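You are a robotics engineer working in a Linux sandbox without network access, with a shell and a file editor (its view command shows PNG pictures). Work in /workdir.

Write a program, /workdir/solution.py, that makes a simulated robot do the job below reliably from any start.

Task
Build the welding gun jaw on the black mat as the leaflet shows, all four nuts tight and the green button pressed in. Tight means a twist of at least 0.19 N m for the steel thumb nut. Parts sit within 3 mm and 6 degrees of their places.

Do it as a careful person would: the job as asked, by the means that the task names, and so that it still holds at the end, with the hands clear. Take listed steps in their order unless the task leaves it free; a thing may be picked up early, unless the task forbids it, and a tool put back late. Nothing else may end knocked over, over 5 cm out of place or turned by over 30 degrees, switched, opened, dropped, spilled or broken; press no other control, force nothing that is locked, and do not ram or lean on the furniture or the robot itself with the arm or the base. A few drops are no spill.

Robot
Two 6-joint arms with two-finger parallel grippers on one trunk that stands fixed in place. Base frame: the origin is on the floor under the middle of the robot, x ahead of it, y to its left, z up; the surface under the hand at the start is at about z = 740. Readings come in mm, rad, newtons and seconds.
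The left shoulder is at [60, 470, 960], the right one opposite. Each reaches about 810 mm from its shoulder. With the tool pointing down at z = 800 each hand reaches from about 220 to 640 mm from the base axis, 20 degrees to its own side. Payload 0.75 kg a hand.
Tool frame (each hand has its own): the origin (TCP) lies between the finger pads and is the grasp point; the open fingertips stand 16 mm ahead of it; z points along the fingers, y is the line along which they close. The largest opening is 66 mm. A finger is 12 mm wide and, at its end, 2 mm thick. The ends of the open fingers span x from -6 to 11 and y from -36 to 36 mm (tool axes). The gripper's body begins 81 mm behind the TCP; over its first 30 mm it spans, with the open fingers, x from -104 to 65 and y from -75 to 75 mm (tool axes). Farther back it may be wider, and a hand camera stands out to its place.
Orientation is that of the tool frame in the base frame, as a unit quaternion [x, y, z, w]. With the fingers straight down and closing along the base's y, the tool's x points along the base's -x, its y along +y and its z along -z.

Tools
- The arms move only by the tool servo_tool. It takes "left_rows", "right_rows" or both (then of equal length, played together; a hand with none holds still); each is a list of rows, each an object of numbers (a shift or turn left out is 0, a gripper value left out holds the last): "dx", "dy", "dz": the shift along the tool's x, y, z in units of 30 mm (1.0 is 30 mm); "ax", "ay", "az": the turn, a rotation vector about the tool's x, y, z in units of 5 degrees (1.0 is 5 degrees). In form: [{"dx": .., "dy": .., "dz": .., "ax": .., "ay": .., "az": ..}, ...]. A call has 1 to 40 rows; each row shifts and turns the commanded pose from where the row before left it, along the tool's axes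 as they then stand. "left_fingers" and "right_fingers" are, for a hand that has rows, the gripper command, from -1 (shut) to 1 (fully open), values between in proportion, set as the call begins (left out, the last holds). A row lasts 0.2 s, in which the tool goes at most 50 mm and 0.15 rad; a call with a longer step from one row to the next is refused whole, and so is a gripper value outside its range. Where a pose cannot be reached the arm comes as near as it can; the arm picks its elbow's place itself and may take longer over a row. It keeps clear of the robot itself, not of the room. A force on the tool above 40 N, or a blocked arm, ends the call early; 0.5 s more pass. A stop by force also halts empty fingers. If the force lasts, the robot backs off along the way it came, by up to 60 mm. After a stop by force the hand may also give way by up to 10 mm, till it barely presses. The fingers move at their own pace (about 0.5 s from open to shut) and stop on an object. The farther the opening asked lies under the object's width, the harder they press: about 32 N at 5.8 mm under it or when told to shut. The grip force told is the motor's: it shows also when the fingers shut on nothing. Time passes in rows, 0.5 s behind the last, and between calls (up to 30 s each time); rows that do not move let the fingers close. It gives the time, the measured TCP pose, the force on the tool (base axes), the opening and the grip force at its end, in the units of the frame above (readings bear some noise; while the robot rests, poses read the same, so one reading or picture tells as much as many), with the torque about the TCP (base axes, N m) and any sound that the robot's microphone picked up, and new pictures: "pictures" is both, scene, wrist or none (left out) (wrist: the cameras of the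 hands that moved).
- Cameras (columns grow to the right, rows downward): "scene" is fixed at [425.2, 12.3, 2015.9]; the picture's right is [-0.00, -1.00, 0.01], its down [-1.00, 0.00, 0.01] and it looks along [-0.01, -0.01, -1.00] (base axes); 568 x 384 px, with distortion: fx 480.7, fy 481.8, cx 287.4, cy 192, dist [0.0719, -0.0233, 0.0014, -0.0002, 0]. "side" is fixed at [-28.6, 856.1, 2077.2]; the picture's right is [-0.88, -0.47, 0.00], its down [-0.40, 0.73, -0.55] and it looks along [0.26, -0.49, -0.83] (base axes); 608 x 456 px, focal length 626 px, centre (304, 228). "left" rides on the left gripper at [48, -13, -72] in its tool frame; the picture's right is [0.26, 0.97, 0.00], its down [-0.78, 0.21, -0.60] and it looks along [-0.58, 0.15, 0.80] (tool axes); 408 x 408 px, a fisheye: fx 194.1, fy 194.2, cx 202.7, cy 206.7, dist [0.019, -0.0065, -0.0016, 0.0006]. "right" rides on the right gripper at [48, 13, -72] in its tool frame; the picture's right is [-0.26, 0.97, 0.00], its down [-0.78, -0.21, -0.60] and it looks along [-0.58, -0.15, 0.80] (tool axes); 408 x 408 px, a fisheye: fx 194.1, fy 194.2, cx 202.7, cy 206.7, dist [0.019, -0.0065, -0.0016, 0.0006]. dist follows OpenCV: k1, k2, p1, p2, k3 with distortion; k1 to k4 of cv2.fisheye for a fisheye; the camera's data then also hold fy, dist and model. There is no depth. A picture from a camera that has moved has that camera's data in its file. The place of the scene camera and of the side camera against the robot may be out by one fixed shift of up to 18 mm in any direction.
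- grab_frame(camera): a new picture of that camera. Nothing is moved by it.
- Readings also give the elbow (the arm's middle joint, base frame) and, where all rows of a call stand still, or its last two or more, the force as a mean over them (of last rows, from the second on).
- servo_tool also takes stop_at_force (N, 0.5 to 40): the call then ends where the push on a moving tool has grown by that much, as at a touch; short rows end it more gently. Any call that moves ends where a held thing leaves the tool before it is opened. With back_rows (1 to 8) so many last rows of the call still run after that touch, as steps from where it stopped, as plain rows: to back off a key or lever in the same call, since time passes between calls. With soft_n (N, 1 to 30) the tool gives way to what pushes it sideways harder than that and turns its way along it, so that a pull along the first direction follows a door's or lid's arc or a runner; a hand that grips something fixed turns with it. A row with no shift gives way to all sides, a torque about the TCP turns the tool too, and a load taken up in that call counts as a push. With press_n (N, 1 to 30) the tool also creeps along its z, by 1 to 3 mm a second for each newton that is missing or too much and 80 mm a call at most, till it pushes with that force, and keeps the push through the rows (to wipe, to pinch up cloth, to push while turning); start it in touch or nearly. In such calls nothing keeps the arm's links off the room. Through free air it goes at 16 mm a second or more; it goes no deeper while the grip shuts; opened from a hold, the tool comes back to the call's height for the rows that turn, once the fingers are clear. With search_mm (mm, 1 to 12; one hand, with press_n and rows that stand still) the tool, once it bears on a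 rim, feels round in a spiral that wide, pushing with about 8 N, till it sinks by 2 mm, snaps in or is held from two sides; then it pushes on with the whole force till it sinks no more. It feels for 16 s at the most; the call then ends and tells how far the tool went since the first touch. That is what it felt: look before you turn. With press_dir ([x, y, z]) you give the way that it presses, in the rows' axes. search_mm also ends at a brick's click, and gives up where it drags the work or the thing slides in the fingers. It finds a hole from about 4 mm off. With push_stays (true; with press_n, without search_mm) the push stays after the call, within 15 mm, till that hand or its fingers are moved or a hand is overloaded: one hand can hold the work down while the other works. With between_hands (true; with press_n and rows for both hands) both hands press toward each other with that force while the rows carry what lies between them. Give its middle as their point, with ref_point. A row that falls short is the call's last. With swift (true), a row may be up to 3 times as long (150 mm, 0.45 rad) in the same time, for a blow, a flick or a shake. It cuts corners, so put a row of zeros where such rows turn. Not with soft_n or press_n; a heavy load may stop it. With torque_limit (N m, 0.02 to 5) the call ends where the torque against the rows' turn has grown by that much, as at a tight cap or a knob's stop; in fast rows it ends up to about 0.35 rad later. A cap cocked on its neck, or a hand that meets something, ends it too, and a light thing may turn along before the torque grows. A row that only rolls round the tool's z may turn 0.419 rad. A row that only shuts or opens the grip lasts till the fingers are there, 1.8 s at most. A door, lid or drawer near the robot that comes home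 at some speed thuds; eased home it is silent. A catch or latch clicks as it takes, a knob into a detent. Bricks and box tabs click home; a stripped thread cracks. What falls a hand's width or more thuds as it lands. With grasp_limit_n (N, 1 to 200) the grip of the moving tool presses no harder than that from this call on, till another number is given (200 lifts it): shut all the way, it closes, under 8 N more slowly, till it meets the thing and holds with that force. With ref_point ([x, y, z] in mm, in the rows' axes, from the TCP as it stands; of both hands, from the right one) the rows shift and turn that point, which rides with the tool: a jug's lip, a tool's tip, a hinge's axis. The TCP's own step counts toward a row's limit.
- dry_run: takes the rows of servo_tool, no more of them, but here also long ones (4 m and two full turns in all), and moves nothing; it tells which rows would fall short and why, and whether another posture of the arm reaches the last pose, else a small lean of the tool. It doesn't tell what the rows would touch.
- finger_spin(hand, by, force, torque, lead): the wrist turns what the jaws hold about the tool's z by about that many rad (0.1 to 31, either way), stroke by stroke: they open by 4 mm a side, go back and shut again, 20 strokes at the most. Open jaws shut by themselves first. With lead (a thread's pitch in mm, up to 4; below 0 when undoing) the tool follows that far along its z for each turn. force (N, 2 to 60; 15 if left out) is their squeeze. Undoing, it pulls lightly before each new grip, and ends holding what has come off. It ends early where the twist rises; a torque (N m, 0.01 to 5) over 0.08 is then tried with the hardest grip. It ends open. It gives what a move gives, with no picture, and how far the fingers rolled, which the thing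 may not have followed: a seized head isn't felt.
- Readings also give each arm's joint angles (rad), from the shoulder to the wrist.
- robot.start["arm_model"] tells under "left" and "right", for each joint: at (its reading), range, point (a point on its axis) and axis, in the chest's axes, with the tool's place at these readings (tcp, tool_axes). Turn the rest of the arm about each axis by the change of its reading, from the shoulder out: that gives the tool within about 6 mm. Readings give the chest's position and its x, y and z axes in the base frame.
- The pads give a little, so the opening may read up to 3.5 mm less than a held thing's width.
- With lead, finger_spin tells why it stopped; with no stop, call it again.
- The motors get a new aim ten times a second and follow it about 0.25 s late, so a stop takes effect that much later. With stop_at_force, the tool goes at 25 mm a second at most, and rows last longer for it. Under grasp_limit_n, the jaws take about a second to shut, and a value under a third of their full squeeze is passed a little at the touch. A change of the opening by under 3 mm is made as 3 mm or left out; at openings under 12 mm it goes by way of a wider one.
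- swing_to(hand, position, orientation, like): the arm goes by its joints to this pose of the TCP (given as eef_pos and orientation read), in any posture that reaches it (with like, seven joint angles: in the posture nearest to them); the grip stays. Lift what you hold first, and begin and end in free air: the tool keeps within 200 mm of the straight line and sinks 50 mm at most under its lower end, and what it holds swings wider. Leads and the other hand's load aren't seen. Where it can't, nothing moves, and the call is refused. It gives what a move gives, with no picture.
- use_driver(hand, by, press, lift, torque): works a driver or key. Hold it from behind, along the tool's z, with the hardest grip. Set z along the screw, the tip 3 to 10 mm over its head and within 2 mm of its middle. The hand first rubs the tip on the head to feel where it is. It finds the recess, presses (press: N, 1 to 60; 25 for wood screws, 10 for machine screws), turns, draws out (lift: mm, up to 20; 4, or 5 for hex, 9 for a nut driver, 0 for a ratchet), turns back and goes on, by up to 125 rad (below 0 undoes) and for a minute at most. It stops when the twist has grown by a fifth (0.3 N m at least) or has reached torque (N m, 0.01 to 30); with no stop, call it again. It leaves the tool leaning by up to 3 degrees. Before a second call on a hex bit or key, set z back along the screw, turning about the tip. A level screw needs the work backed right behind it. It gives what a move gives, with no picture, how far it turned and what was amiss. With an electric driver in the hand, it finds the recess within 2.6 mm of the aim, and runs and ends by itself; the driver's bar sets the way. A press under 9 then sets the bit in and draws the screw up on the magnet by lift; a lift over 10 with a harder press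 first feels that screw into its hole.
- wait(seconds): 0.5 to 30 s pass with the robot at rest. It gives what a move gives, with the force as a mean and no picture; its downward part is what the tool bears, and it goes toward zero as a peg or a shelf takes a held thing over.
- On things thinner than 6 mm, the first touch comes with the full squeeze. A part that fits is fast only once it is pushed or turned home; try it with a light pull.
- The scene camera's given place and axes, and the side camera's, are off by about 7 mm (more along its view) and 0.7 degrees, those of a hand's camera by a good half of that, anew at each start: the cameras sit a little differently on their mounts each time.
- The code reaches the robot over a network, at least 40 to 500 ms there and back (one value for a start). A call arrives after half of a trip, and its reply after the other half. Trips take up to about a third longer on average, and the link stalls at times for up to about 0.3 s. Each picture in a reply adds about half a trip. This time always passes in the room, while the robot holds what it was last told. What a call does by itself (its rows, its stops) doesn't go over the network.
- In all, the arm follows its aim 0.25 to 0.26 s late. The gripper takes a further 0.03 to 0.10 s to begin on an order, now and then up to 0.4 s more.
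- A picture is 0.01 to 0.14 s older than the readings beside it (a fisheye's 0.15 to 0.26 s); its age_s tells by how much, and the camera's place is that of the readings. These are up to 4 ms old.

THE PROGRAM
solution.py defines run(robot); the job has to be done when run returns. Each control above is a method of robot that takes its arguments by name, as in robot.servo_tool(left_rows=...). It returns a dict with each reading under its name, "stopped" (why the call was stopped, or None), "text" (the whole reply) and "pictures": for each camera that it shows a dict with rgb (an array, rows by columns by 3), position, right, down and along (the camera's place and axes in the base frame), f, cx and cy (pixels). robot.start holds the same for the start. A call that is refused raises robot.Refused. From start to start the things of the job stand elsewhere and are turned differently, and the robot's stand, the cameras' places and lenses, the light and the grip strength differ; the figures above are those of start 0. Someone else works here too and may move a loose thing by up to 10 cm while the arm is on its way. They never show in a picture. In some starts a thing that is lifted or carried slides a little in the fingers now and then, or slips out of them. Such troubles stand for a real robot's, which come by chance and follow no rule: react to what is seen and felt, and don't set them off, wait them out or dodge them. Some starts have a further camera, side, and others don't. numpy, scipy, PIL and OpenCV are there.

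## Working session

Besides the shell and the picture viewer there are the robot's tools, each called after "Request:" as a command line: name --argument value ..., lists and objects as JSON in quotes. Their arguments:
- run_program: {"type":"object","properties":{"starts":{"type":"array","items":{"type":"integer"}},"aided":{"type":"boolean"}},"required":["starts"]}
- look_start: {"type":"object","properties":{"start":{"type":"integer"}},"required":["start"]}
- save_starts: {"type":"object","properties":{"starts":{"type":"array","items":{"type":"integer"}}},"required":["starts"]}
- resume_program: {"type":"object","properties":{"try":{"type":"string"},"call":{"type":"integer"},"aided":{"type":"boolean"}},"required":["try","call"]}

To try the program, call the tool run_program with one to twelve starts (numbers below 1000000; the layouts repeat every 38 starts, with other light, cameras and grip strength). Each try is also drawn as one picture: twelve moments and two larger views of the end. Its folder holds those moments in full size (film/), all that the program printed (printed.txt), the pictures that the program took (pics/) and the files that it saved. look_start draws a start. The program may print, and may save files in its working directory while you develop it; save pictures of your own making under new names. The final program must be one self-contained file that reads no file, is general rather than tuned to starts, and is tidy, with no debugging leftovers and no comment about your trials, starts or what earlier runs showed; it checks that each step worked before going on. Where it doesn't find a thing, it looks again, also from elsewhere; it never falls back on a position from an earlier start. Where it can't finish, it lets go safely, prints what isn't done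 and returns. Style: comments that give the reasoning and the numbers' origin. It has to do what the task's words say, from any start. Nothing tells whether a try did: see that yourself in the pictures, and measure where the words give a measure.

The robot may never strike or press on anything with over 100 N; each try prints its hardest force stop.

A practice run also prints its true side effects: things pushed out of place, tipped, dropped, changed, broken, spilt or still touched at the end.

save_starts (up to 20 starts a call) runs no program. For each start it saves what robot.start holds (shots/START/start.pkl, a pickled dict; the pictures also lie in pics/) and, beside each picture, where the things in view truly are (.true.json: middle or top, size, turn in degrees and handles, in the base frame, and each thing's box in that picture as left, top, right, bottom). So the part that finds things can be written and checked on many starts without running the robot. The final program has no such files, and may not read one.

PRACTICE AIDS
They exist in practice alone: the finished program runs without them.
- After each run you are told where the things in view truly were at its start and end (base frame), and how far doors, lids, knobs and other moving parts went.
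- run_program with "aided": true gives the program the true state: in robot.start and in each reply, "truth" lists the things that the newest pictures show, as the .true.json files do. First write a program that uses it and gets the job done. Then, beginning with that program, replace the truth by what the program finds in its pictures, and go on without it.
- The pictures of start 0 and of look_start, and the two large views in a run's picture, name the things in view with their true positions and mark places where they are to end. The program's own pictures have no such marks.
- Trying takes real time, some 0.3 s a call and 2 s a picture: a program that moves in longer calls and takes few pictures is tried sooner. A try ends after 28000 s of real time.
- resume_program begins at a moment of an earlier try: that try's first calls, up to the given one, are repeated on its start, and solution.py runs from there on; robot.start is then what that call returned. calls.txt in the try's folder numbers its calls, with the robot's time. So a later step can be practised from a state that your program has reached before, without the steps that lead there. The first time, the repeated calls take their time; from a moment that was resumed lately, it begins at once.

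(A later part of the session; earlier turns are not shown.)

```bash
cd /workdir; cat src/j_build.py src/k_main.py
```

```text
# ----------------------------------------------------------------------------------------------
# Building: the leaflet's steps, and fitting a held part over its studs
# ----------------------------------------------------------------------------------------------
class Seat:
    """A part's place in the base plate's frame. gates: the heights at which a close fit begins on the way
    down. drop: how far the part may slide by itself, if the gripper has no room. tips: how it is
    expected to tip until the handle plate holds it down. on: the tipping seat that it lies on."""

    def __init__(self, kind, xy, z, gates, drop=0, tips=None, on=None, home=None):
        self.kind, self.T, self.gates, self.drop, self.tips, self.on, self.home = kind, flat_pose(*xy, z), gates, drop, tips, on, home
        self.thing, self.place, self.twist, self.done = None, None, 0, False

    @property
    def tipped(self):
        if self.on:
            return self.on.thing.local @ inverse(self.on.T)
        return np.eye(4) if self.tips is None else self.tips

    @property
    def steady(self):
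        return self.on is None and self.tips is None and self.kind not in (CYLINDER, PIN)


def tipping(edge, towards, degrees):
    """The motion of something that tips over an edge of what it lies on."""
    return pose(edge, rot(unit(np.cross(Z, towards)) * degrees * DEG)) @ pose(-np.array(edge))


def leaflet_steps():
    A, B, P, C = STUDS.values()
    between = np.add(A, B) / 2
    sleeves = 38.0  # the tops of the bush and the sleeves, 30 mm on the plate's 8
    # Both arms are heavier at their tubes, and tip as far as their holes' play or the mat lets them.
    straight = Seat(STRAIGHT, A, 14, [sleeves], 1, tipping((112.5, 0, 14), X, 4))
    hooked = Seat(HOOKED, P, 14, [sleeves], 1, tipping((142, 59, 14), (0.92, 0.38, 0), 6.5))
    return [Seat(BUSH, P, 8, [SHORT], 25), Seat(SLEEVE, A, 8, [LONG], 25), Seat(SLEEVE, B, 8, [LONG], 25),
            Seat(WHITE_WASHER, P, 8, [sleeves], 12), Seat(STRIP, between, 8, [sleeves], 5), straight, hooked,
            Seat(WHITE_WASHER, P, 32, [sleeves], 2, on=hooked), Seat(STRIP, between, 32, [sleeves], 2, on=straight),
            Seat(CYLINDER, C, 8, [SHORT], 1), Seat(SPACER, C, 20, [SHORT], 25), Seat(PIN, LEVER_HOLE, 14, [28, 20], 2, home=14),
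            Seat(TOP, A, 38, [LONG, SHORT], 1, home=38), Seat(BROWN_WASHER, A, 46, [LONG], 8), Seat(BROWN_WASHER, B, 46, [LONG], 8),
            # A nut sinks 3 mm before its thread begins, and is home 8 mm lower.
            *(Seat(NUT, stud, top - 3, [top + 1], 1, home=top - 11) for stud, top in ((A, LONG), (B, LONG), (P, SHORT), (C, SHORT))),
            Seat(BUTTON, BUTTON_HOLE, 43, [46], home=39)]


class Fitting:
    """Brings a held part down to its seat."""

    def __init__(self, builder, arm, seat, end):
        self.builder, self.arm, self.seat, self.end, self.base, self.thing = builder, arm, seat, end, builder.base, arm.held
        self.gate = seat.gates[0]
        self.grip = self.thing.local

    @property
    def place(self):
        """Where the part belongs, in the base plate's frame. The rod's eye and the pin go where the lever truly is."""
        T, scene = self.seat.T, self.builder.scene
        lever = lambda: apply(scene.one(HOOKED).local, (0, 50, 6))
        if self.seat.kind is CYLINDER:
            T = T @ flat_pose(0, 0, 0, azimuth(lever() - T[:3, 3]))
        if self.seat.kind is PIN:
            T = flat_pose(*(lever() if self.gate < 25 else apply(scene.one(CYLINDER).local, (125, 0, 20)))[:2], T[2, 3])
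        return T @ self.end["twin"]  # the look-alike that the part is held as

    @property
    def miss(self):
        return gap(self.place, inverse(self.base.T) @ self.thing.T)

    @property
    def height(self):
        """Of the part's lowest face, at the hole that is nearest to the fingers."""
        return self.seat.T[2, 3] + (apply(inverse(self.base.T) @ self.thing.T, self.key) - apply(self.place, self.key))[2]

    @property
    def askew(self):
        """Whether it has met a rim and swung in the pads; a part's play on its stud allows it 9 degrees at most."""
        return norm(self.miss[3:5]) > 11 * DEG

    @property
    def entered(self):
        """Whether it is past the gate's rim; a strip can rest on one sleeve while it dips onto the other."""
        other_end = 47.5 * abs(self.miss[4]) - 0.6 if self.seat.kind is STRIP else 0
        return self.height + max(other_end, 0) <= self.gate - 2.2 and not self.askew

    @property
    def key(self):
        return np.array({STRAIGHT: (95, 0, 0), TOP: (55, 45, 0)}.get(self.seat.kind, (0, 0, 0)), float)

    def target(self, height, aside=(0, 0), turn=0):
        """The tool's pose for the part at this height. If a touch has tilted it in the pads, the tool doesn't follow."""
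        wanted = self.base.T @ shifted(self.place, np.r_[aside, height - self.seat.T[2, 3]]) @ flat_pose(0, 0, 0, turn)
        tool = wanted @ inverse(self.grip)
        tool = nudged(tool, gap(tool @ self.thing.local, wanted) * (0, 0, 0, 0, 0, not self.seat.kind.profile))
        return shifted(tool, apply(wanted, self.key) - apply(tool @ self.thing.local, self.key))

    def look(self, touched=True):
        arm, thing, scene = self.arm, self.thing, self.builder.scene
        thing.loosen(about_middle(thing.kind, thing.local, thing.wobble(0.3, 0.7)))
        if touched:
            self.base.loosen(Builder.JOSTLED)
        view = self.builder.watch(arm)
        for kind in {CYLINDER: (HOOKED,), PIN: (HOOKED, CYLINDER)}.get(thing.kind, ()):
            scene.one(kind).loosen(spread(0.2, (0.3, 0.3, 0.3 + 0.5 * touched)))
            self.builder.track(scene.one(kind), [view])
        scene.drop_views()
        if not touched:
            self.grip = thing.local

    def go(self, *heights, step=20.0, pace=8, touched=True):
        self.arm.follow(self.arm.line(*map(self.target, heights), step=step), pace, picture=True, free=not touched)
        self.look(touched)

    def wobble(self, height):
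        """Rubs the part round on the rim in a spiral, turning it a little to and fro, so that it drops in."""
        turns = np.arange(14) * np.pi / 4
        circle = np.minimum(1 + turns / 2, 3)[:, None] * np.c_[np.cos(turns), np.sin(turns)]
        twists = np.sin(1.5 * turns) * (0.8 * DEG if self.seat.kind in (STRIP, STRAIGHT, TOP) else 0)
        poses = [self.target(height, aside, twist) for aside, twist in zip(circle, twists)] + [self.target(height)]
        self.arm.follow([self.arm.tool.readings_for(T) for T in poses], picture=True, free=False)
        self.look()

    def approach(self):
        """Comes down to the studs' tops in free air, so that the last look is a close one."""
        if self.height > max(self.gate, LONG) + 25:
            self.go(max(self.gate, LONG) + 12, pace=12, touched=False)
        elif self.seat.kind in (CYLINDER, PIN):
            self.look(False)
        if self.gate < SHORT and self.seat.kind not in (PIN, BUTTON):
            self.go(LONG + 5, pace=12, touched=False)

    def enter(self, gate):
        """Gets the part past the rim at a gate."""
        self.gate = gate
        for _ in range(8):
            first = gate == self.seat.gates[0]
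            if self.askew:  # the tool takes the swing up in free air
                self.go(gate + 12, touched=False)
            self.go(*(gate + above for above in ((9, 3) if first else (2,))), touched=not first)
            depth = 8 if self.seat.on else 6  # the arm pushes with about 1.5 N for each mm that it falls short
            self.go(gate - depth, step=2, pace=3)
            if not self.entered and not self.askew:
                self.wobble(gate - depth + 1)
            if self.entered:
                return
        raise Trouble(f"the {self.seat.kind.name} does not go on")

    def lower(self):
        """Goes down to the seat in stages, so that a jam is met with 25 N at most. What still jams is left to slide by itself."""
        goal, jams = self.seat.T[2, 3] + self.end["rise"], 0
        while self.height > goal + 1.5 and jams < 2:
            before = self.height
            self.go(max(goal - 1, before - 16), step=5, pace=6)
            if self.height > max(goal + 1.5, before - 4):
                jams += 1
                self.wobble(max(self.height - 5, goal - 2))


class Screwing:
    """Runs a nut down its stud and tightens it, stroke by stroke.

    Where the arm cannot stand upright over the stud, the leaning hand swings round it on a cone.
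    """
    PITCH, HEAD, OPENING = 1.25, 10.0, 36.0  # an M8 thread; the middle of the nut's head; 6 mm clear on each side
    STEP = 7.5 * DEG
    # N m: where the nut plainly bears; as the task asks; and enough, since the pads slip at 0.22 to 0.33.
    SNUG, TIGHT, AMPLE = 0.1, 0.19, 0.28
    IDLE = 0.04  # the wrist's own friction, as it reads while a free nut is turned

    def __init__(self, builder, seat):
        self.builder, self.seat, self.nut, self.base = builder, seat, seat.thing, builder.base
        stroke = self.longest_stroke(0) or self.longest_stroke(1.5)
        if not stroke:
            raise Trouble("no hand can turn the nut")
        self.arm, self.grip, self.turns = stroke
        self.turn = None  # where on its way round the hand is

    @property
    def foot(self):
        return self.nut.local[2, 3]

    def tool(self, turn, foot, grip=None):
        return self.base.T @ flat_pose(*self.seat.T[:2, 3], foot, turn) @ (self.grip if grip is None else grip)

    def longest_stroke(self, grace):
        """The arm, the grip and the run of clockwise turns that have both reach and room all the way down, given grace (mm and degrees)."""
        ground = Ground([thing for thing in self.builder.scene.things if thing is not self.nut])
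        turns, best = -self.STEP * np.arange(96), (0,)
        # The first lean puts the wrist right over the stud. The tips stay 3 mm above the washer.
        for lean in (-PAD_X / (HAND + 11), *np.radians(np.r_[10:46:5, -10:-46:-5])):
            grip = pose(self.HEAD * Z, rot(Y * lean) @ DOWN) @ pose((-PAD_X, 0, 7 - TIP_Z))
            poses = np.array([[self.tool(turn, foot, grip) for turn in turns[:48]] for foot in (self.seat.home, LONG + 10)])
            for arm in self.builder.arms:
                slack, run = arm.tool.slack(poses).min(0), 0
                able = [s > (2 - 2 * grace) * DEG and ground.wants(arm, T, (24, self.OPENING))[1].max() < 1 + grace for s, T in zip(slack, poses[0])]
                for k, ok in enumerate(able + able):
                    run = min(run + 1, 44) * ok
                    worth = (run - 1) * (1 - abs(lean)) * (1 + 0.02 * (arm is self.builder.busy))
                    if worth > best[0]:
                        best = (worth, arm, grip, turns[k + 1 - run:k + 1])
        return best[0] and len(best[3]) >= (4 if grace else 7) and best[1:]

    def look(self):
        self.base.loosen(Builder.JOSTLED)
        self.nut.loosen(spread((0.05, 0.05, 0.7), (0.2, 0.2, 0)))
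        seen = self.builder.track(self.nut, [self.builder.watch(self.arm, self.nut)])
        self.builder.scene.drop_views()
        return seen

    def readings(self, turns, sink=0.0):
        """The joints' way through these turns, from where the shoulder and the elbow now are."""
        move = self.arm.by_wrist(self.tool(turns[0], self.foot), apply(self.base.T, (*self.seat.T[:2, 3], self.foot + self.HEAD)))
        return [self.arm.tool.readings_for(move @ self.tool(turn, self.foot - sink * (turns[0] - turn) / (2 * np.pi))) for turn in turns]

    def take_up(self, turn, within):
        """Opens, goes to a turn, and makes sure that the pads are at the nut's head, within so many mm sideways."""
        arm = self.arm
        if self.turn is None:
            self.builder.travel(arm, self.tool(turn, self.foot), opening=self.OPENING, picture=True)
            self.look()
            self.turn = turn
        back, self.turn = np.linspace(self.turn, turn, int(abs(self.turn - turn) / self.STEP + 1.5)), turn
        arm.follow([arm.q] * 3 + [arm.tool.readings_for(self.tool(turn, self.foot)) for turn in back], opening=self.OPENING, picture=True)
        if not self.look() and not self.look():
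            raise Trouble("the nut has come off its stud")
        for _ in range(3):
            miss = gap(self.tool(turn, self.foot), arm.T)[:3]
            if -2 - min(self.foot - self.seat.home, 1) < miss[2] < 2 and norm(miss[:2]) < within:
                break
            arm.follow(arm.line(self.tool(turn, self.foot)), 8)

    def twists(self, turns, steps):
        """Shuts the fingers and goes through turns, so many steps at a time. Yields the twist felt after each part."""
        arm, path = self.arm, self.readings(turns, self.PITCH)
        for k in range(1, len(path), steps):
            reply = arm.follow(path[:1] * 4 * (k == 1) + path[k:k + steps], free=False, opening=0, torque_limit=self.AMPLE)
            if arm.width < 20:
                raise Trouble("the fingers have lost the nut")
            self.turn = turns[np.argmin([norm(q - arm.q) for q in path])]
            yield reply[arm.side + "_wrist_torque"][2] - self.IDLE
            if reply["stopped"]:
                return

    def run_down(self):
        """Makes long strokes until the nut bears.

        Pads that go on slipping round a tight nut work their way off it. From snug to slipping is
        about 40 degrees, so for the last turns the twist is felt that often.
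        """
        for _ in range(int(12 * 2 * np.pi / (self.turns[0] - self.turns[-1])) + 3):
            self.take_up(self.turns[0], 4)
            left = self.foot - self.seat.home
            snug = any(twist > self.SNUG and left < 5 for twist in self.twists(self.turns, 5 if left < 3.7 else len(self.turns)))
            self.nut.local = shifted(self.nut.local, Z * (self.turn - self.turns[0]) / (2 * np.pi) * self.PITCH)
            if snug:
                return
        raise Trouble("the nut does not run down")

    def wrench(self):
        """One short stroke, which ends where the pads begin to slip over the head's twelve flats. Gives the greatest twist."""
        turns, peak = self.turns[max(len(self.turns) // 2 - 3, 0):][:7], 0
        self.take_up(turns[0], 2.5)
        for twist in self.twists(turns, 1):
            peak = max(peak, twist)
            if peak > self.AMPLE or self.TIGHT < peak > twist + 0.05:
                break
        return peak

    def tighten(self):
        """Turns the nut until its twist is ample, or is enough and rises no more from stroke to stroke. Gives that twist."""
        before = self.seat.twist
        if not before:
            self.run_down()
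        for _ in range(10):
            twist = self.wrench()
            if twist > self.AMPLE or min(twist, before) > self.TIGHT + 0.01 and abs(twist - before) < 0.035:
                break
            before = twist
        arm = self.arm
        arm.follow([arm.q] * 3 + arm.line(shifted(arm.T, 25 * Z)), 15, picture=True, opening=self.OPENING)
< truncated lines 282-372 >
...    self.find_work()

    def seat_stop(self, seat, base=None):
        lift = (LONG if seat.kind not in (PIN, BUTTON) else seat.gates[0]) + 6 - seat.T[2, 3]
        raised = apply(seat.tipped, seat.T[:3, 3])[2] - seat.T[2, 3] + 1 if seat.on and base is None else 0
        return Stop(seat.kind, (self.base.T if base is None else base) @ shifted(seat.T, raised * Z), lift, seat.drop, True)

    def next_leg(self, thing, seat, stuck=()):
        """A leg that takes a part towards its seat, or (with no seat) out of the way; or else a part that has to go first.

        Parts go by way of the bench where they have to be turned over or change hands.
        """
        planner = Planner(self.scene, self.arms, thing, stuck)
        goals = [self.seat_stop(seat)] if seat else planner.spots(thing.middle)
        hindrances = [rider for T in [thing.T] + [goal.T for goal in goals[:1]] for rider in planner.riders(T)] if thing.kind in LARGE else []
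        leg, spots = None, []
        for grace in () if hindrances else (0, 1.5, 3, 5):
            leg = planner.plan(goals, spots, grace=grace)
            if seat and not spots and (not leg or leg["cost"] > 2.3):
                spots = planner.spots((thing.middle + self.base.middle) / 2)
                leg = planner.plan(goals, spots, grace=grace)
            if leg:
                hindrances = sorted(leg["start"]["blockers"] | leg["end"]["blockers"] if seat else (), key=lambda other: norm(other.middle - thing.middle))
                break
        if hindrances and not Planner(self.scene, self.arms, hindrances[0]).can_lift(3):
            return self.next_leg(thing, seat, (*stuck, hindrances[0]))
        if seat and not leg and not hindrances:  # a large neighbour may leave the fingers no room
            hindrances = [other for other in self.scene.all(*LARGE) if other is not thing and not other.built
                          and norm(other.cloud - apply(thing.T, thing.kind.centre)).min() < 40]
        if not leg and not hindrances:
            raise Trouble(f"there is no way to move the {thing.kind.name}")
        return leg, next(iter(hindrances), None)

    def carry(self, thing, seat=None):
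        """Picks a part up and takes it one leg on."""
        if not self.examine(thing):
            return
        leg, hindrance = self.next_leg(thing, seat)
        if hindrance:
            return self.carry(hindrance)
        arm, last = leg["arm"], leg["stop"].fussy
        self.close_on(thing, leg)
        self.take_hold(arm, thing)
        self.lift(arm, 35)
        end = self.bring(arm, [self.seat_stop(seat) if last else leg["stop"]])
        if not end:
            self.set_aside(arm)
        elif last:
            self.fit(arm, seat, end)
        else:
            self.put_down(arm, end)

    def fit(self, arm, seat, end):
        arm.tried.append(end["tool"])
        fitting = Fitting(self, arm, seat, end)
        try:
            fitting.approach()
            for gate in seat.gates:
                fitting.enter(gate)
            fitting.lower()
        except Trouble:  # if it has slipped out here, it may well have dropped into place; the check will tell
            arm.servo([{}] * 2)
            if not arm.emptied:
                raise
        seat.place = seat.tipped @ fitting.place
        thing = self.let_go(arm, end["opening"], self.base)
        thing.reset(seat.place, RESTING, self.base)
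        seat.thing, thing.built = thing, True
        self.base.loosen(4 * self.JOSTLED)
        arm.follow(arm.line(shifted(arm.T, 25 * Z)), 15, picture=True, free=False)

    def check(self, seat, above=4.0):
        """Makes sure that a part that has been let go sits in its place, at most so many mm high; if not, it counts as loose again."""
        thing, expected = seat.thing, seat.thing.local
        # One picture from above can mislead; before the part is taken off again, it is seen from two sides.
        for views, least in ((lambda: [self.look(self.busy, thing)], 0.45), (lambda: self.look_round(thing), 0.4)):
            thing.reset(expected, about_middle(thing.kind, expected, thing.wobble((0.4, 0.4, 1.5), 1 if seat.steady else 1.5)), self.base)
            seen = self.track(thing, views(), least)
            self.scene.drop_views()
            off = apply(thing.local, thing.shape.middle) - apply(seat.place, thing.shape.middle)
            lowest = apply(thing.local, thing.shape.cloud)[:, 2].min() - seat.T[2, 3]  # tells if it lies on a rim, however it should tip
            if seen and norm(off[:2]) < 4 and max(off[2], lowest + 1) < above:
                thing.sure = seat.steady
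                return
        seat.thing, thing.built = None, False
        thing.hang_on(None)
        raise Trouble(f"the {seat.kind.name} does not sit right")

    def press(self, thing, forces):
        """Pushes on a part with the shut fingertips, with one force after another until it snaps in."""
        top = np.r_[thing.kind.centre[:2], thing.kind.height]
        tips = [pose(top, rot(Z * turn * DEG) @ rot(Y * lean * DEG) @ DOWN) @ pose((-PAD_X, 0, -TIP_Z))
                for lean in range(-45, 46, 3) for turn in range(0, 1 if thing.kind.profile else 360, 30)]
        grips = dict(T=np.array(tips), width=np.zeros(len(tips)), cost=np.zeros(len(tips)))
        leg = Planner(self.scene, self.arms, thing).plan([Stop(thing.kind, thing.T, 15, 0, True)], (), grips, grace=2)
        if not leg:
            raise Trouble(f"no hand can press the {thing.kind.name}")
        arm, tool = leg["arm"], inverse(self.base.T) @ leg["end"]["tool"]
        self.travel(arm, self.base.T @ tool, picture=True, opening=0)
        for above in (5, -2):
            self.glance(arm)
            arm.follow(arm.line(shifted(self.base.T @ tool, above * Z)), 6, picture=True, free=above > 0)
        self.glance(arm)
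        for force in forces:
            if "snap" in arm.push(force)["text"]:
                break
        arm.follow(arm.line(shifted(arm.T, 25 * Z)), 15, picture=True, opening=OPEN, free=False)
        self.base.loosen(self.JOSTLED)
        thing.loosen(spread((0, 0, 2), 0))
        self.track(thing, [self.watch(arm, thing)])
        self.scene.drop_views()

    def tighten(self, seat):
        seat.twist = Screwing(self, seat).tighten()
        return True

    def work_at(self, seat):
        """Does the next thing that one step of the leaflet needs, and tells whether that was the last."""
        if not seat.thing:
            spare = [thing for thing in self.scene.all(seat.kind) if not thing.built]
            if spare:
                self.carry(min(spare, key=lambda thing: norm(thing.middle - self.base.middle)), seat)
            else:
                self.search(seat.kind)
            return False
        self.check(seat)
        for arm in self.arms:
            arm.tried = []
        high = lambda: apply(seat.thing.local, seat.thing.kind.centre)[2] - seat.thing.kind.centre[2] > seat.home + 1.8
        # The pin binds if the eye and the lever's hole are not quite in line, and the plate has the tipped arms to level.
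        if seat.kind in (PIN, TOP) and high():
            self.press(seat.thing, (6,) if seat.kind is PIN else (25,))
            self.check(seat, 2.6)
        if seat.kind is NUT:
            self.tighten(seat)
        if seat.kind is BUTTON:
            self.press(seat.thing, (12, 20, 30))
            if high():
                raise Trouble("the button has not gone in")
        seat.done = True
        return True

    def slide_leg(self, handle, goal):
        planner = Planner(self.scene, self.arms, handle)
        legs = (planner.plan([Stop(handle.kind, goal @ handle.local, 10, 80)], grace=grace) for grace in (0, 1.5))
        return next(filter(None, legs), None)

    def outlook(self, place):
        """What will stand where, with 5 mm to spare, once the base plate has been slid to a place and the jaw is built on it."""
        way = [Ghost(BASE.shape, nudged(self.base.T, share * gap(self.base.T, place))) for share in (0.25, 0.5, 0.75, 1)]
        return way + [Ghost(seat.kind.shape, place @ shifted(seat.T, 5 * Z)) for seat in self.seats if seat.kind in LARGE or seat.kind is NUT]

    def workplace(self, handle):
        """Where the base plate has to be for the hands to reach all seats: as it lies, if that will do."""
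        telling = [seat for seat in self.seats if seat.kind in (STRAIGHT, HOOKED, CYLINDER, TOP)] + self.seats[-3:-1]  # and the far nuts

        def efforts(base):
            stops = [self.seat_stop(seat, base) for seat in telling]
            for stop, seat in zip(stops, telling):
                stop.rate(self.arms, {name: column[Planner.grips(seat.kind)["cost"] < 0.5] for name, column in Planner.grips(seat.kind).items()})
            return np.array([stop.best.min() * (0.5 if seat.kind is NUT else 1) for stop, seat in zip(stops, telling)])

        # An effort of 0.6 is a lean of about 25 degrees, and 1.4 one of 40. Only the latter is worth a long way.
        worst = efforts(self.base.T)[:4].max()
        if worst < 0.6:
            return self.base.T
        ground = Ground([thing for thing in self.scene.things if thing is not self.base and not thing.built and thing.kind not in SMALL])
        loose = Ground([thing for thing in self.scene.all(*SMALL) if not thing.built])
        places = []
        for x, y, turn in itertools.product(range(-45, 136 if worst > 1.4 else 16, 15), (0, -15, -30, -45), (-12, 0, 12)):
            T = self.base.T @ flat_pose(x + 60, y + 50, 0, turn * DEG) @ pose((-60, -50, 0))
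            taken = np.vstack([apply(ghost.T, ghost.shape.cloud[::4]) for ghost in self.outlook(T)])
            if ground.under(taken, 7).max() < TABLE + 4:
                # Each mm that the plate hangs over the mat's edge (25 mm off at the left and the front) counts extra.
                cost = efforts(T).sum() + 0.003 * np.hypot(x, y) + 0.01 * (abs(turn) + max(-x - 25, 0) + max(-y - 25, 0))
                places.append((cost + 0.3 * (loose.under(taken, 5).max() > TABLE + 4), T))
        places.sort(key=lambda entry: entry[0])
        return next((T for cost, T in places[:30] if cost < np.inf and self.slide_leg(handle, T)), self.base.T)

    def make_room(self):
        """Clears away one small part that the work will bury or shield from the hands. Tells whether there was none."""
        ghosts = self.scene.ghosts
        coming = Ground(ghosts)
        for thing in self.scene.all(*SMALL):
            if not thing.built and min(norm(apply(ghost.T, ghost.shape.cloud) - thing.middle).min() for ghost in ghosts) < 150:
                buried = coming.under(thing.cloud, 5).max() > TABLE + 4
                if (buried or not Planner(self.scene, self.arms, thing, ghosts).can_lift(1.5)) and Planner(self.scene, self.arms, thing).can_lift(3):
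                    self.carry(thing)
                    return False
        return True

    def slide(self, handle, goal, within):
        """Draws the base plate to a pose on the mat by a part that sits on it. Tells whether it has got within so many mm."""
        base, mat = self.base, self.scene.one(MAT)
        miss = lambda: norm((apply(mat.T @ goal, BASE.shape.cloud) - base.cloud)[:, :2]).max()
        if miss() < within:
            return True
        leg = self.slide_leg(handle, mat.T @ goal)
        if not leg:
            raise Trouble("no hand can slide the base plate")
        arm, level = leg["arm"], np.array([1, 1, 0, 0, 0, 1])
        self.close_on(handle, leg)
        first, lag = arm.T, 3
        try:
            base.hang_on(arm.tool)
            for _ in range(12):
                # The plate's friction keeps the soft arm behind its aim, so the aim lies that much beyond the goal.
                # The finished jaw weighs 2 kg, and slides more easily if the hand bears some of that.
                lacks = gap(arm.T, mat.T @ goal @ inverse(base.T) @ arm.T) * level
                lead = np.r_[lag * unit(lacks[:3]) + 5 * Z * (handle.kind is TOP), np.clip(3 * lacks[3:], -3 * DEG, 3 * DEG)]
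                aim = nudged(first, gap(first, arm.T) * level + lacks + lead)
                arm.follow(arm.line(aim), 10, picture=True, free=False)
                lag = min(norm(gap(arm.T, aim)[:2]), 15)
                base.loosen(spread(1.5, 1))
                self.glance(arm)
                if miss() < 0.6 * within:
                    break
            arm.follow([arm.q], free=False)
        finally:
            base.hang_on(None)
            base.reset(flat_pose(*base.T[:2, 3], (mat.T @ goal)[2, 3], heading(base.T)), RESTING + 4 * self.JOSTLED)
        arm.servo([{}] * 3, opening=leg["start"]["opening"])
        arm.follow(arm.line(shifted(arm.T, 25 * Z)), 15, picture=True, free=False)
        self.glance(arm)
        return miss() < within

    def attempt(self, step, *arguments, patience=3):
        """A step that helps, but without which the job may still succeed."""
        try:
            self.persist(step, *arguments, patience=patience)
        except Trouble as trouble:
            print("Going on although", trouble)

    def build(self):
        if not self.base:
            self.persist(self.survey, patience=3)
            self.persist(self.take_stock)
        for before, seat in zip([None] + self.seats, self.seats):
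            # The first strip is the first part by which a hand can both draw and turn the plate.
            if seat.kind is STRAIGHT and not seat.thing:
                place = self.workplace(before.thing)
                self.scene.ghosts = self.outlook(place)
                self.attempt(self.make_room)
                self.attempt(self.slide, before.thing, inverse(self.scene.one(MAT).T) @ place, 6)
            # A nut eases off a little while the others draw the plate down, so all get a second turn.
            if seat.kind is BUTTON and not seat.thing:
                for other in self.seats:
                    if other.kind is NUT:
                        self.attempt(self.tighten, other)
            if not seat.done:
                self.persist(self.work_at, seat)
        self.attempt(self.slide, self.scene.one(TOP), self.found_at, 2.3, patience=2)

    def leave(self):
        """Empties the busy hand, if need be, and takes it away from the work."""
        self.lost = []
        self.attempt(lambda: self.park() or True)

    def undone(self):
        return [f"{seat.kind.name} (step {k})" for k, seat in enumerate(self.seats, 1)
                if not seat.done or seat.kind is NUT and seat.twist < Screwing.TIGHT]


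def run(robot):
    builder = Builder(robot)
    try:
        builder.build()
    except Exception as error:  # whatever it was, the hand must not stay in the work
        builder.upset = True
        print("Giving up:", error)
    builder.leave()
    undone = builder.undone()
    print("Not done: " + ", ".join(undone) if undone else "The jaw is built, its nuts are tight and the button is in.")
```

```bash
cd /workdir; sed -n 278,376p src/j_build.py; cat src/c_parts.py | sed -n 1,95p
```

```text
                break
            before = twist
        arm = self.arm
        arm.follow([arm.q] * 3 + arm.line(shifted(arm.T, 25 * Z)), 15, picture=True, opening=self.OPENING)
        return max(twist, before)


Ghost = namedtuple("Ghost", "shape T")  # something that is yet to come


class Builder(Hands):
    JOSTLED = spread((0.8, 0.8, 0), (0, 0, 0.4))  # the base plate lies loose, and any touch may shift it

    def __init__(self, robot):
        super().__init__(robot)
        self.seats = leaflet_steps()
        self.surveys = 0
        self.found_at = None  # the base plate's pose on the mat at the start

    @property
    def base(self):
        return self.scene.one(BASE)

    def survey(self):
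        """Looks over the whole bench with both hands' cameras, and finds what is on it."""
        scene, again = self.scene, self.surveys % 2 == 1
        self.surveys += 1
        for arm in self.arms:
            arm.swing(arm.tool.solve(self.home(arm)))
        for arm in self.arms:
            for T in self.stations(arm, again):
                q = arm.tool.readings_for(T)
                arm.follow(np.linspace(arm.q, q, int(abs(q - arm.q).max() / 0.12) + 2)[1:], picture=True, opening=OPEN)
                scene.take(arm, arm.reply["pictures"].pop(arm.side))
            arm.swing(arm.tool.solve(self.home(arm)))
            views = [view for view in scene.views if view.arm is arm]
            arm.wood = wood_colour(views)
            if not arm.calibrated:
                arm.calibrated = any(scene.calibrate(views[k:k + 2]) for k in range(0, len(views) - 1, 2))
        if not scene.find_furniture():
            raise Trouble("the base plate was not found")
        scene.find_small(Relief(scene.views))
        scene.drop_views()
        self.found_at = inverse(scene.one(MAT).T) @ self.base.T
        return True

    @property
    def work(self):
        """The base plate, and what sits on it in a known pose."""
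        return [self.base] + [seat.thing for seat in self.seats if seat.thing and seat.thing.sure]

    def watch(self, arm, unsure=None):
        """A look at the work, and a second with more doubt if the work doesn't show where it should."""
        for least in (0.55, 0.45):
            view = self.look(arm, unsure)
            work = [thing for thing in self.work if thing is not unsure]
            found = [thing for thing in work if thing in view.used]
            if found and view.steadied.share(*found) > least or not self.scene.sightings(view, work, least=25):
                return view
            self.base.loosen(50 * self.JOSTLED)
        raise Trouble("the base plate is not where it was")

    def find_work(self):
        """Makes sure where the base plate is, since a mishap may have shoved it far."""
        scene, base, work = self.scene, self.base, self.work
        marker = next((thing for thing in work if thing.kind is TOP), base)
        believed, offset = base.T, inverse(marker.T) @ base.T

        def fit_at(T):
            base.reset(T, about_middle(BASE, T, RESTING + spread((5, 5, 0), (0, 0, 3))))
            match = scene.fit(scene.views, work)
            return match.share() if match else 0, match

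        try:
            for thing in work:
                thing.sure = False
            self.look_round(base)
            share, match = fit_at(believed)
            if share < 0.65:
                relief, loose = Relief(self.visit(self.round_about(base.middle))), [t for t in scene.all(TOP) if not t.built]
                found = relief.search(marker.kind, np.eye(3), marker.T[2, 3] - TABLE, scene.random, loose, "black" if marker is base else None)
                share, match = fit_at(max([believed] + [T @ offset for _, T in found], key=lambda T: fit_at(T)[0]))
            if share < 0.5:
                fit_at(believed)
                raise Trouble("the base plate was not found again")
            match.keep()
        finally:
            scene.drop_views()
            for thing in work:
                thing.sure = True

    def recover(self):
        super().recover()
        if self.base:
            self.find_work()

    def seat_stop(self, seat, base=None):
        lift = (LONG if seat.kind not in (PIN, BUTTON) else seat.gates[0]) + 6 - seat.T[2, 3]
        raised = apply(seat.tipped, seat.T[:3, 3])[2] - seat.T[2, 3] + 1 if seat.on and base is None else 0


# ----------------------------------------------------------------------------------------------
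# The parts, as measured in hand-camera pictures. Rounded edges make small parts look about 0.4 mm
# thinner than they are; the sizes here are the ones that a picture shows. A part's frame has its
# origin under its main hole; when built in, x points to the robot's right, y away from it, z up.
# ----------------------------------------------------------------------------------------------
STUDS = dict(A=(0.0, 0.0), B=(95.0, 0.0), P=(120.0, 50.0), C=(-5.0, 100.0))
LEVER_HOLE, BUTTON_HOLE = (120.0, 100.0), (50.0, 95.0)
LONG, SHORT = 62.0, 57.0  # the tops of studs A and B, which take a washer under the nut, and of P and C
PLATE = [(-25, -16.6), (130, -16.6), (147.8, 1.2), (147.8, 66.6), (95.3, 119), (-10, 119), (-25, 104)]
TRAY_PEGS = [(-85 + 50 * k, 12) for k in range(3)] + [(-86, -38.5)] + [(-80 + 53 * k, -90) for k in range(4)]
TRAY_STANDS = [(-75, 75, 25), (0, 75, 25), (75, 75, 15), (75, 20, 15)]  # bars: middle and half length


class Kind:
    """A sort of thing. rests: the rotations in which it lies still on a level top.

    Turned parts have a profile of (z0, z1, diameter) steps; any turn about their z is as good as another.
    """

    def __init__(self, name, pieces, count=1, profile=None, grips=(), two_faced=False, rests=(np.eye(3),), mass=0.0):
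        self.name, self.count, self.profile, self.grips, self.two_faced, self.mass = name, count, profile, grips, two_faced, mass
        self.shape = Shape(*pieces)
        self.rests = list(rests)
        self.height = self.shape.cloud[:, 2].max()
        self.centre = grips[0][0][:3, 3] if grips else self.shape.middle  # of its mass

    def resting(self, R, x, y, level):
        """The pose with rotation R whose middle is over (x, y) and whose lowest point is on level."""
        middle = R @ self.shape.middle
        return pose((x - middle[0], y - middle[1], level - (self.shape.cloud @ R[2]).min()), R)


def turned(name, count, profile, bore, paint):
    """A turned part. It rests on an end, on its side unless it is flat, or leaning on the rims of its two steps."""
    (_, step, narrow), (_, height, wide) = profile[0], profile[-1]
    leans = [0] + [np.pi / 2] * (height > 10) + [np.pi, np.arctan2(step, (wide - narrow) / 2)] * (wide > narrow)
    pieces = [post(0, 0, z0, z1, d, paint, (True, d == wide)) for z0, z1, d in profile]
    pieces += [hole(0, 0, 0, height, bore)] if bore else []
    return Kind(name, pieces, count, profile, two_faced=wide == narrow, rests=[rot(Y * lean) for lean in leans])


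def copper(path, tip):
    """A bent copper tube at half the block's height, and the brass tip at its end."""
    path = [np.array([x, y, 9.0]) for x, y in path + [tip]]
    return tube(path[:-1], 7.8, "copper") + tube(path[-2:], 7.3, "brass")


def sheet_on_stand(width, height, lean):
    """A sheet that leans back from its lower edge; only its own four edges count as lines."""
    depth = height * np.sin(lean)
    wedge = prism(rectangle(-width / 2, width / 2, 0, depth + 30, 0),
                  rectangle(-width / 2, width / 2, depth, depth + 2, height * np.cos(lean)), "paper", 12)
    wedge.creases = wedge.creases[wedge.creases[:, :3] @ wedge.planes[0, :3] > -0.1]
    return wedge


def pinch(point, width, cost=0.0, yaw=0, roll=0):
    """A grip on a part that is not turned: a point between the pads and the width there.

    The pads close along the part's y, turned by yaw and roll (degrees). A grip that costs 1 or more
    is off the centre of mass, and only good for shifting the part.
    """
    return pose(point, rot(Z * yaw * DEG) @ rot(X * roll * DEG)), width, cost


BASE = Kind("base plate", [slab(PLATE, 0, 8, "blue")] + [post(*xy, 8, LONG if name in "AB" else SHORT, 7.4, "steel") for name, xy in STUDS.items()])
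MAT = Kind("mat", [box(-175, 175, -90, 90, 0, 1.8, "black", 9)])
TRAY = Kind("tray", [box(-110, 110, -115, 115, 0, 17.6, "grey", 7), hole(-25, -38.4, 0, 17.6, 6.7, False),
                     hole(45, -38.4, 0, 17.6, 12.7, False)] + [post(x, y, 17.6, 23.3, 6.2, "grey", (False, True)) for x, y in TRAY_PEGS]
            + [box(x - 6, x + 6, y - half, y + half, 17.6, 25.8, "grey") for x, y, half in TRAY_STANDS])
RACK = Kind("rack", [box(x - 6, x + 6, -48, 48, 0, 12, "grey") for x in (-30, 30)] + [box(-24, 24, -3, 3, 0, 6, "grey")])
LEAFLET = Kind("leaflet", [sheet_on_stand(420, 297, 30 * DEG)])
STRIP = Kind("brown strip", [box(-65, 65, -14.9, 14.9, 0, 6, "brown"), hole(-47.5, 0, 0, 6, 14.2), hole(47.5, 0, 0, 6, 14.2)],
             2, grips=[pinch((x, 0, 3), 30, abs(x) / 150 + (abs(x) > 20)) for x in (0, -12, 12, -57, 57)], two_faced=True)
STRAIGHT = Kind("straight arm", [box(-17.4, 135, -14.9, 14.9, 0, 17.6, "steel"), hole(0, 0, 0, 17.6, 13.8), hole(95, 0, 0, 17.6, 13.8)]
                + copper([(135, 0), (252, 0), (261, 4), (264, 13)], (264, 27)),
                grips=[pinch((106, 0, 9), 30), pinch((80, 0, 9), 30, 1), pinch((126, 0, 9), 30, 1)], mass=0.42)
HOOKED = Kind("hooked arm", [slab([(-71, -16), (31, -16), (35, -12), (35, 12), (31, 16), (-71, 16), (-75, 12), (-75, -12)], 0, 17.6, "steel"),
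                             hole(0, 0, 0, 17.6, 18.6), box(-11, 11, 15, 60, 0, 5.8, "steel"), hole(0, 50, 0, 5.8, 6.3)]
              + copper([(35, 0), (52, 2), (80, 28), (96, 35), (114, 37), (130, 31), (140, 20), (141, 8)], (141, -7)),
              grips=[pinch((23, 0, 9), 32), pinch((0, 31, 3), 22, 1, yaw=90)], mass=0.4)
CYLINDER = Kind("air cylinder", [box(16, 26, -13.5, 13.5, 0, 27.4, "black", 3), box(26, 77, -12.3, 12.3, 1.4, 26, "steel", 3),
                                 box(77, 87.5, -13.5, 13.5, 0, 27.4, "black", 3), post(0, 0, 0, 11.5, 21.8, "black"), hole(0, 0, 0, 11.5, 9.6),
                                 post(125, 0, 12, 20, 17, "steel"), hole(125, 0, 12, 20, 8), rod((87.5, 0, 15), (117, 0, 15), 2.9, "steel", (False, False))],
                # It may lie on any of its four sides. Held by the round rod, it can be rolled from one to the next.
                grips=[pinch((x, 0, 13.7), 25, abs(x - 52) / 100, roll=roll) for x in (52, 44, 60) for roll in (0, 90, 180, 270)]
                + [pinch((99, 0, 15), 5.8, 1.2, roll=roll) for roll in (45, 135, 225, 315)] + [pinch((0, 0, 6), 21.8, 1.2, yaw) for yaw in (-30, 30)],
                rests=[rot(X * a * np.pi / 2) for a in (0, 1, -1, 2)], mass=0.12)
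TOP = Kind("handle plate", [slab(PLATE, 0, 7.7, "blue"), box(31.4, 86.6, 39, 57.2, 7.7, 38.5, "black"), hole(*BUTTON_HOLE, 0, 7.7, 12.2)]
           + [hole(x, y, 0, 7.7, 8.6) for x, y in STUDS.values()], grips=[pinch((59, 48, 23), 19), pinch((59, 48, 23), 55.5, 0.4, yaw=90)], mass=0.4)
WHITE_WASHER = turned("white washer", 2, [(0, 6, 48)], 18.4, "white")
BROWN_WASHER = turned("brown washer", 2, [(0, 5, 24)], 9, "brown")
BUSH = turned("brass bush", 1, [(0, 29.5, 17.5)], 8.6, "brass")
```

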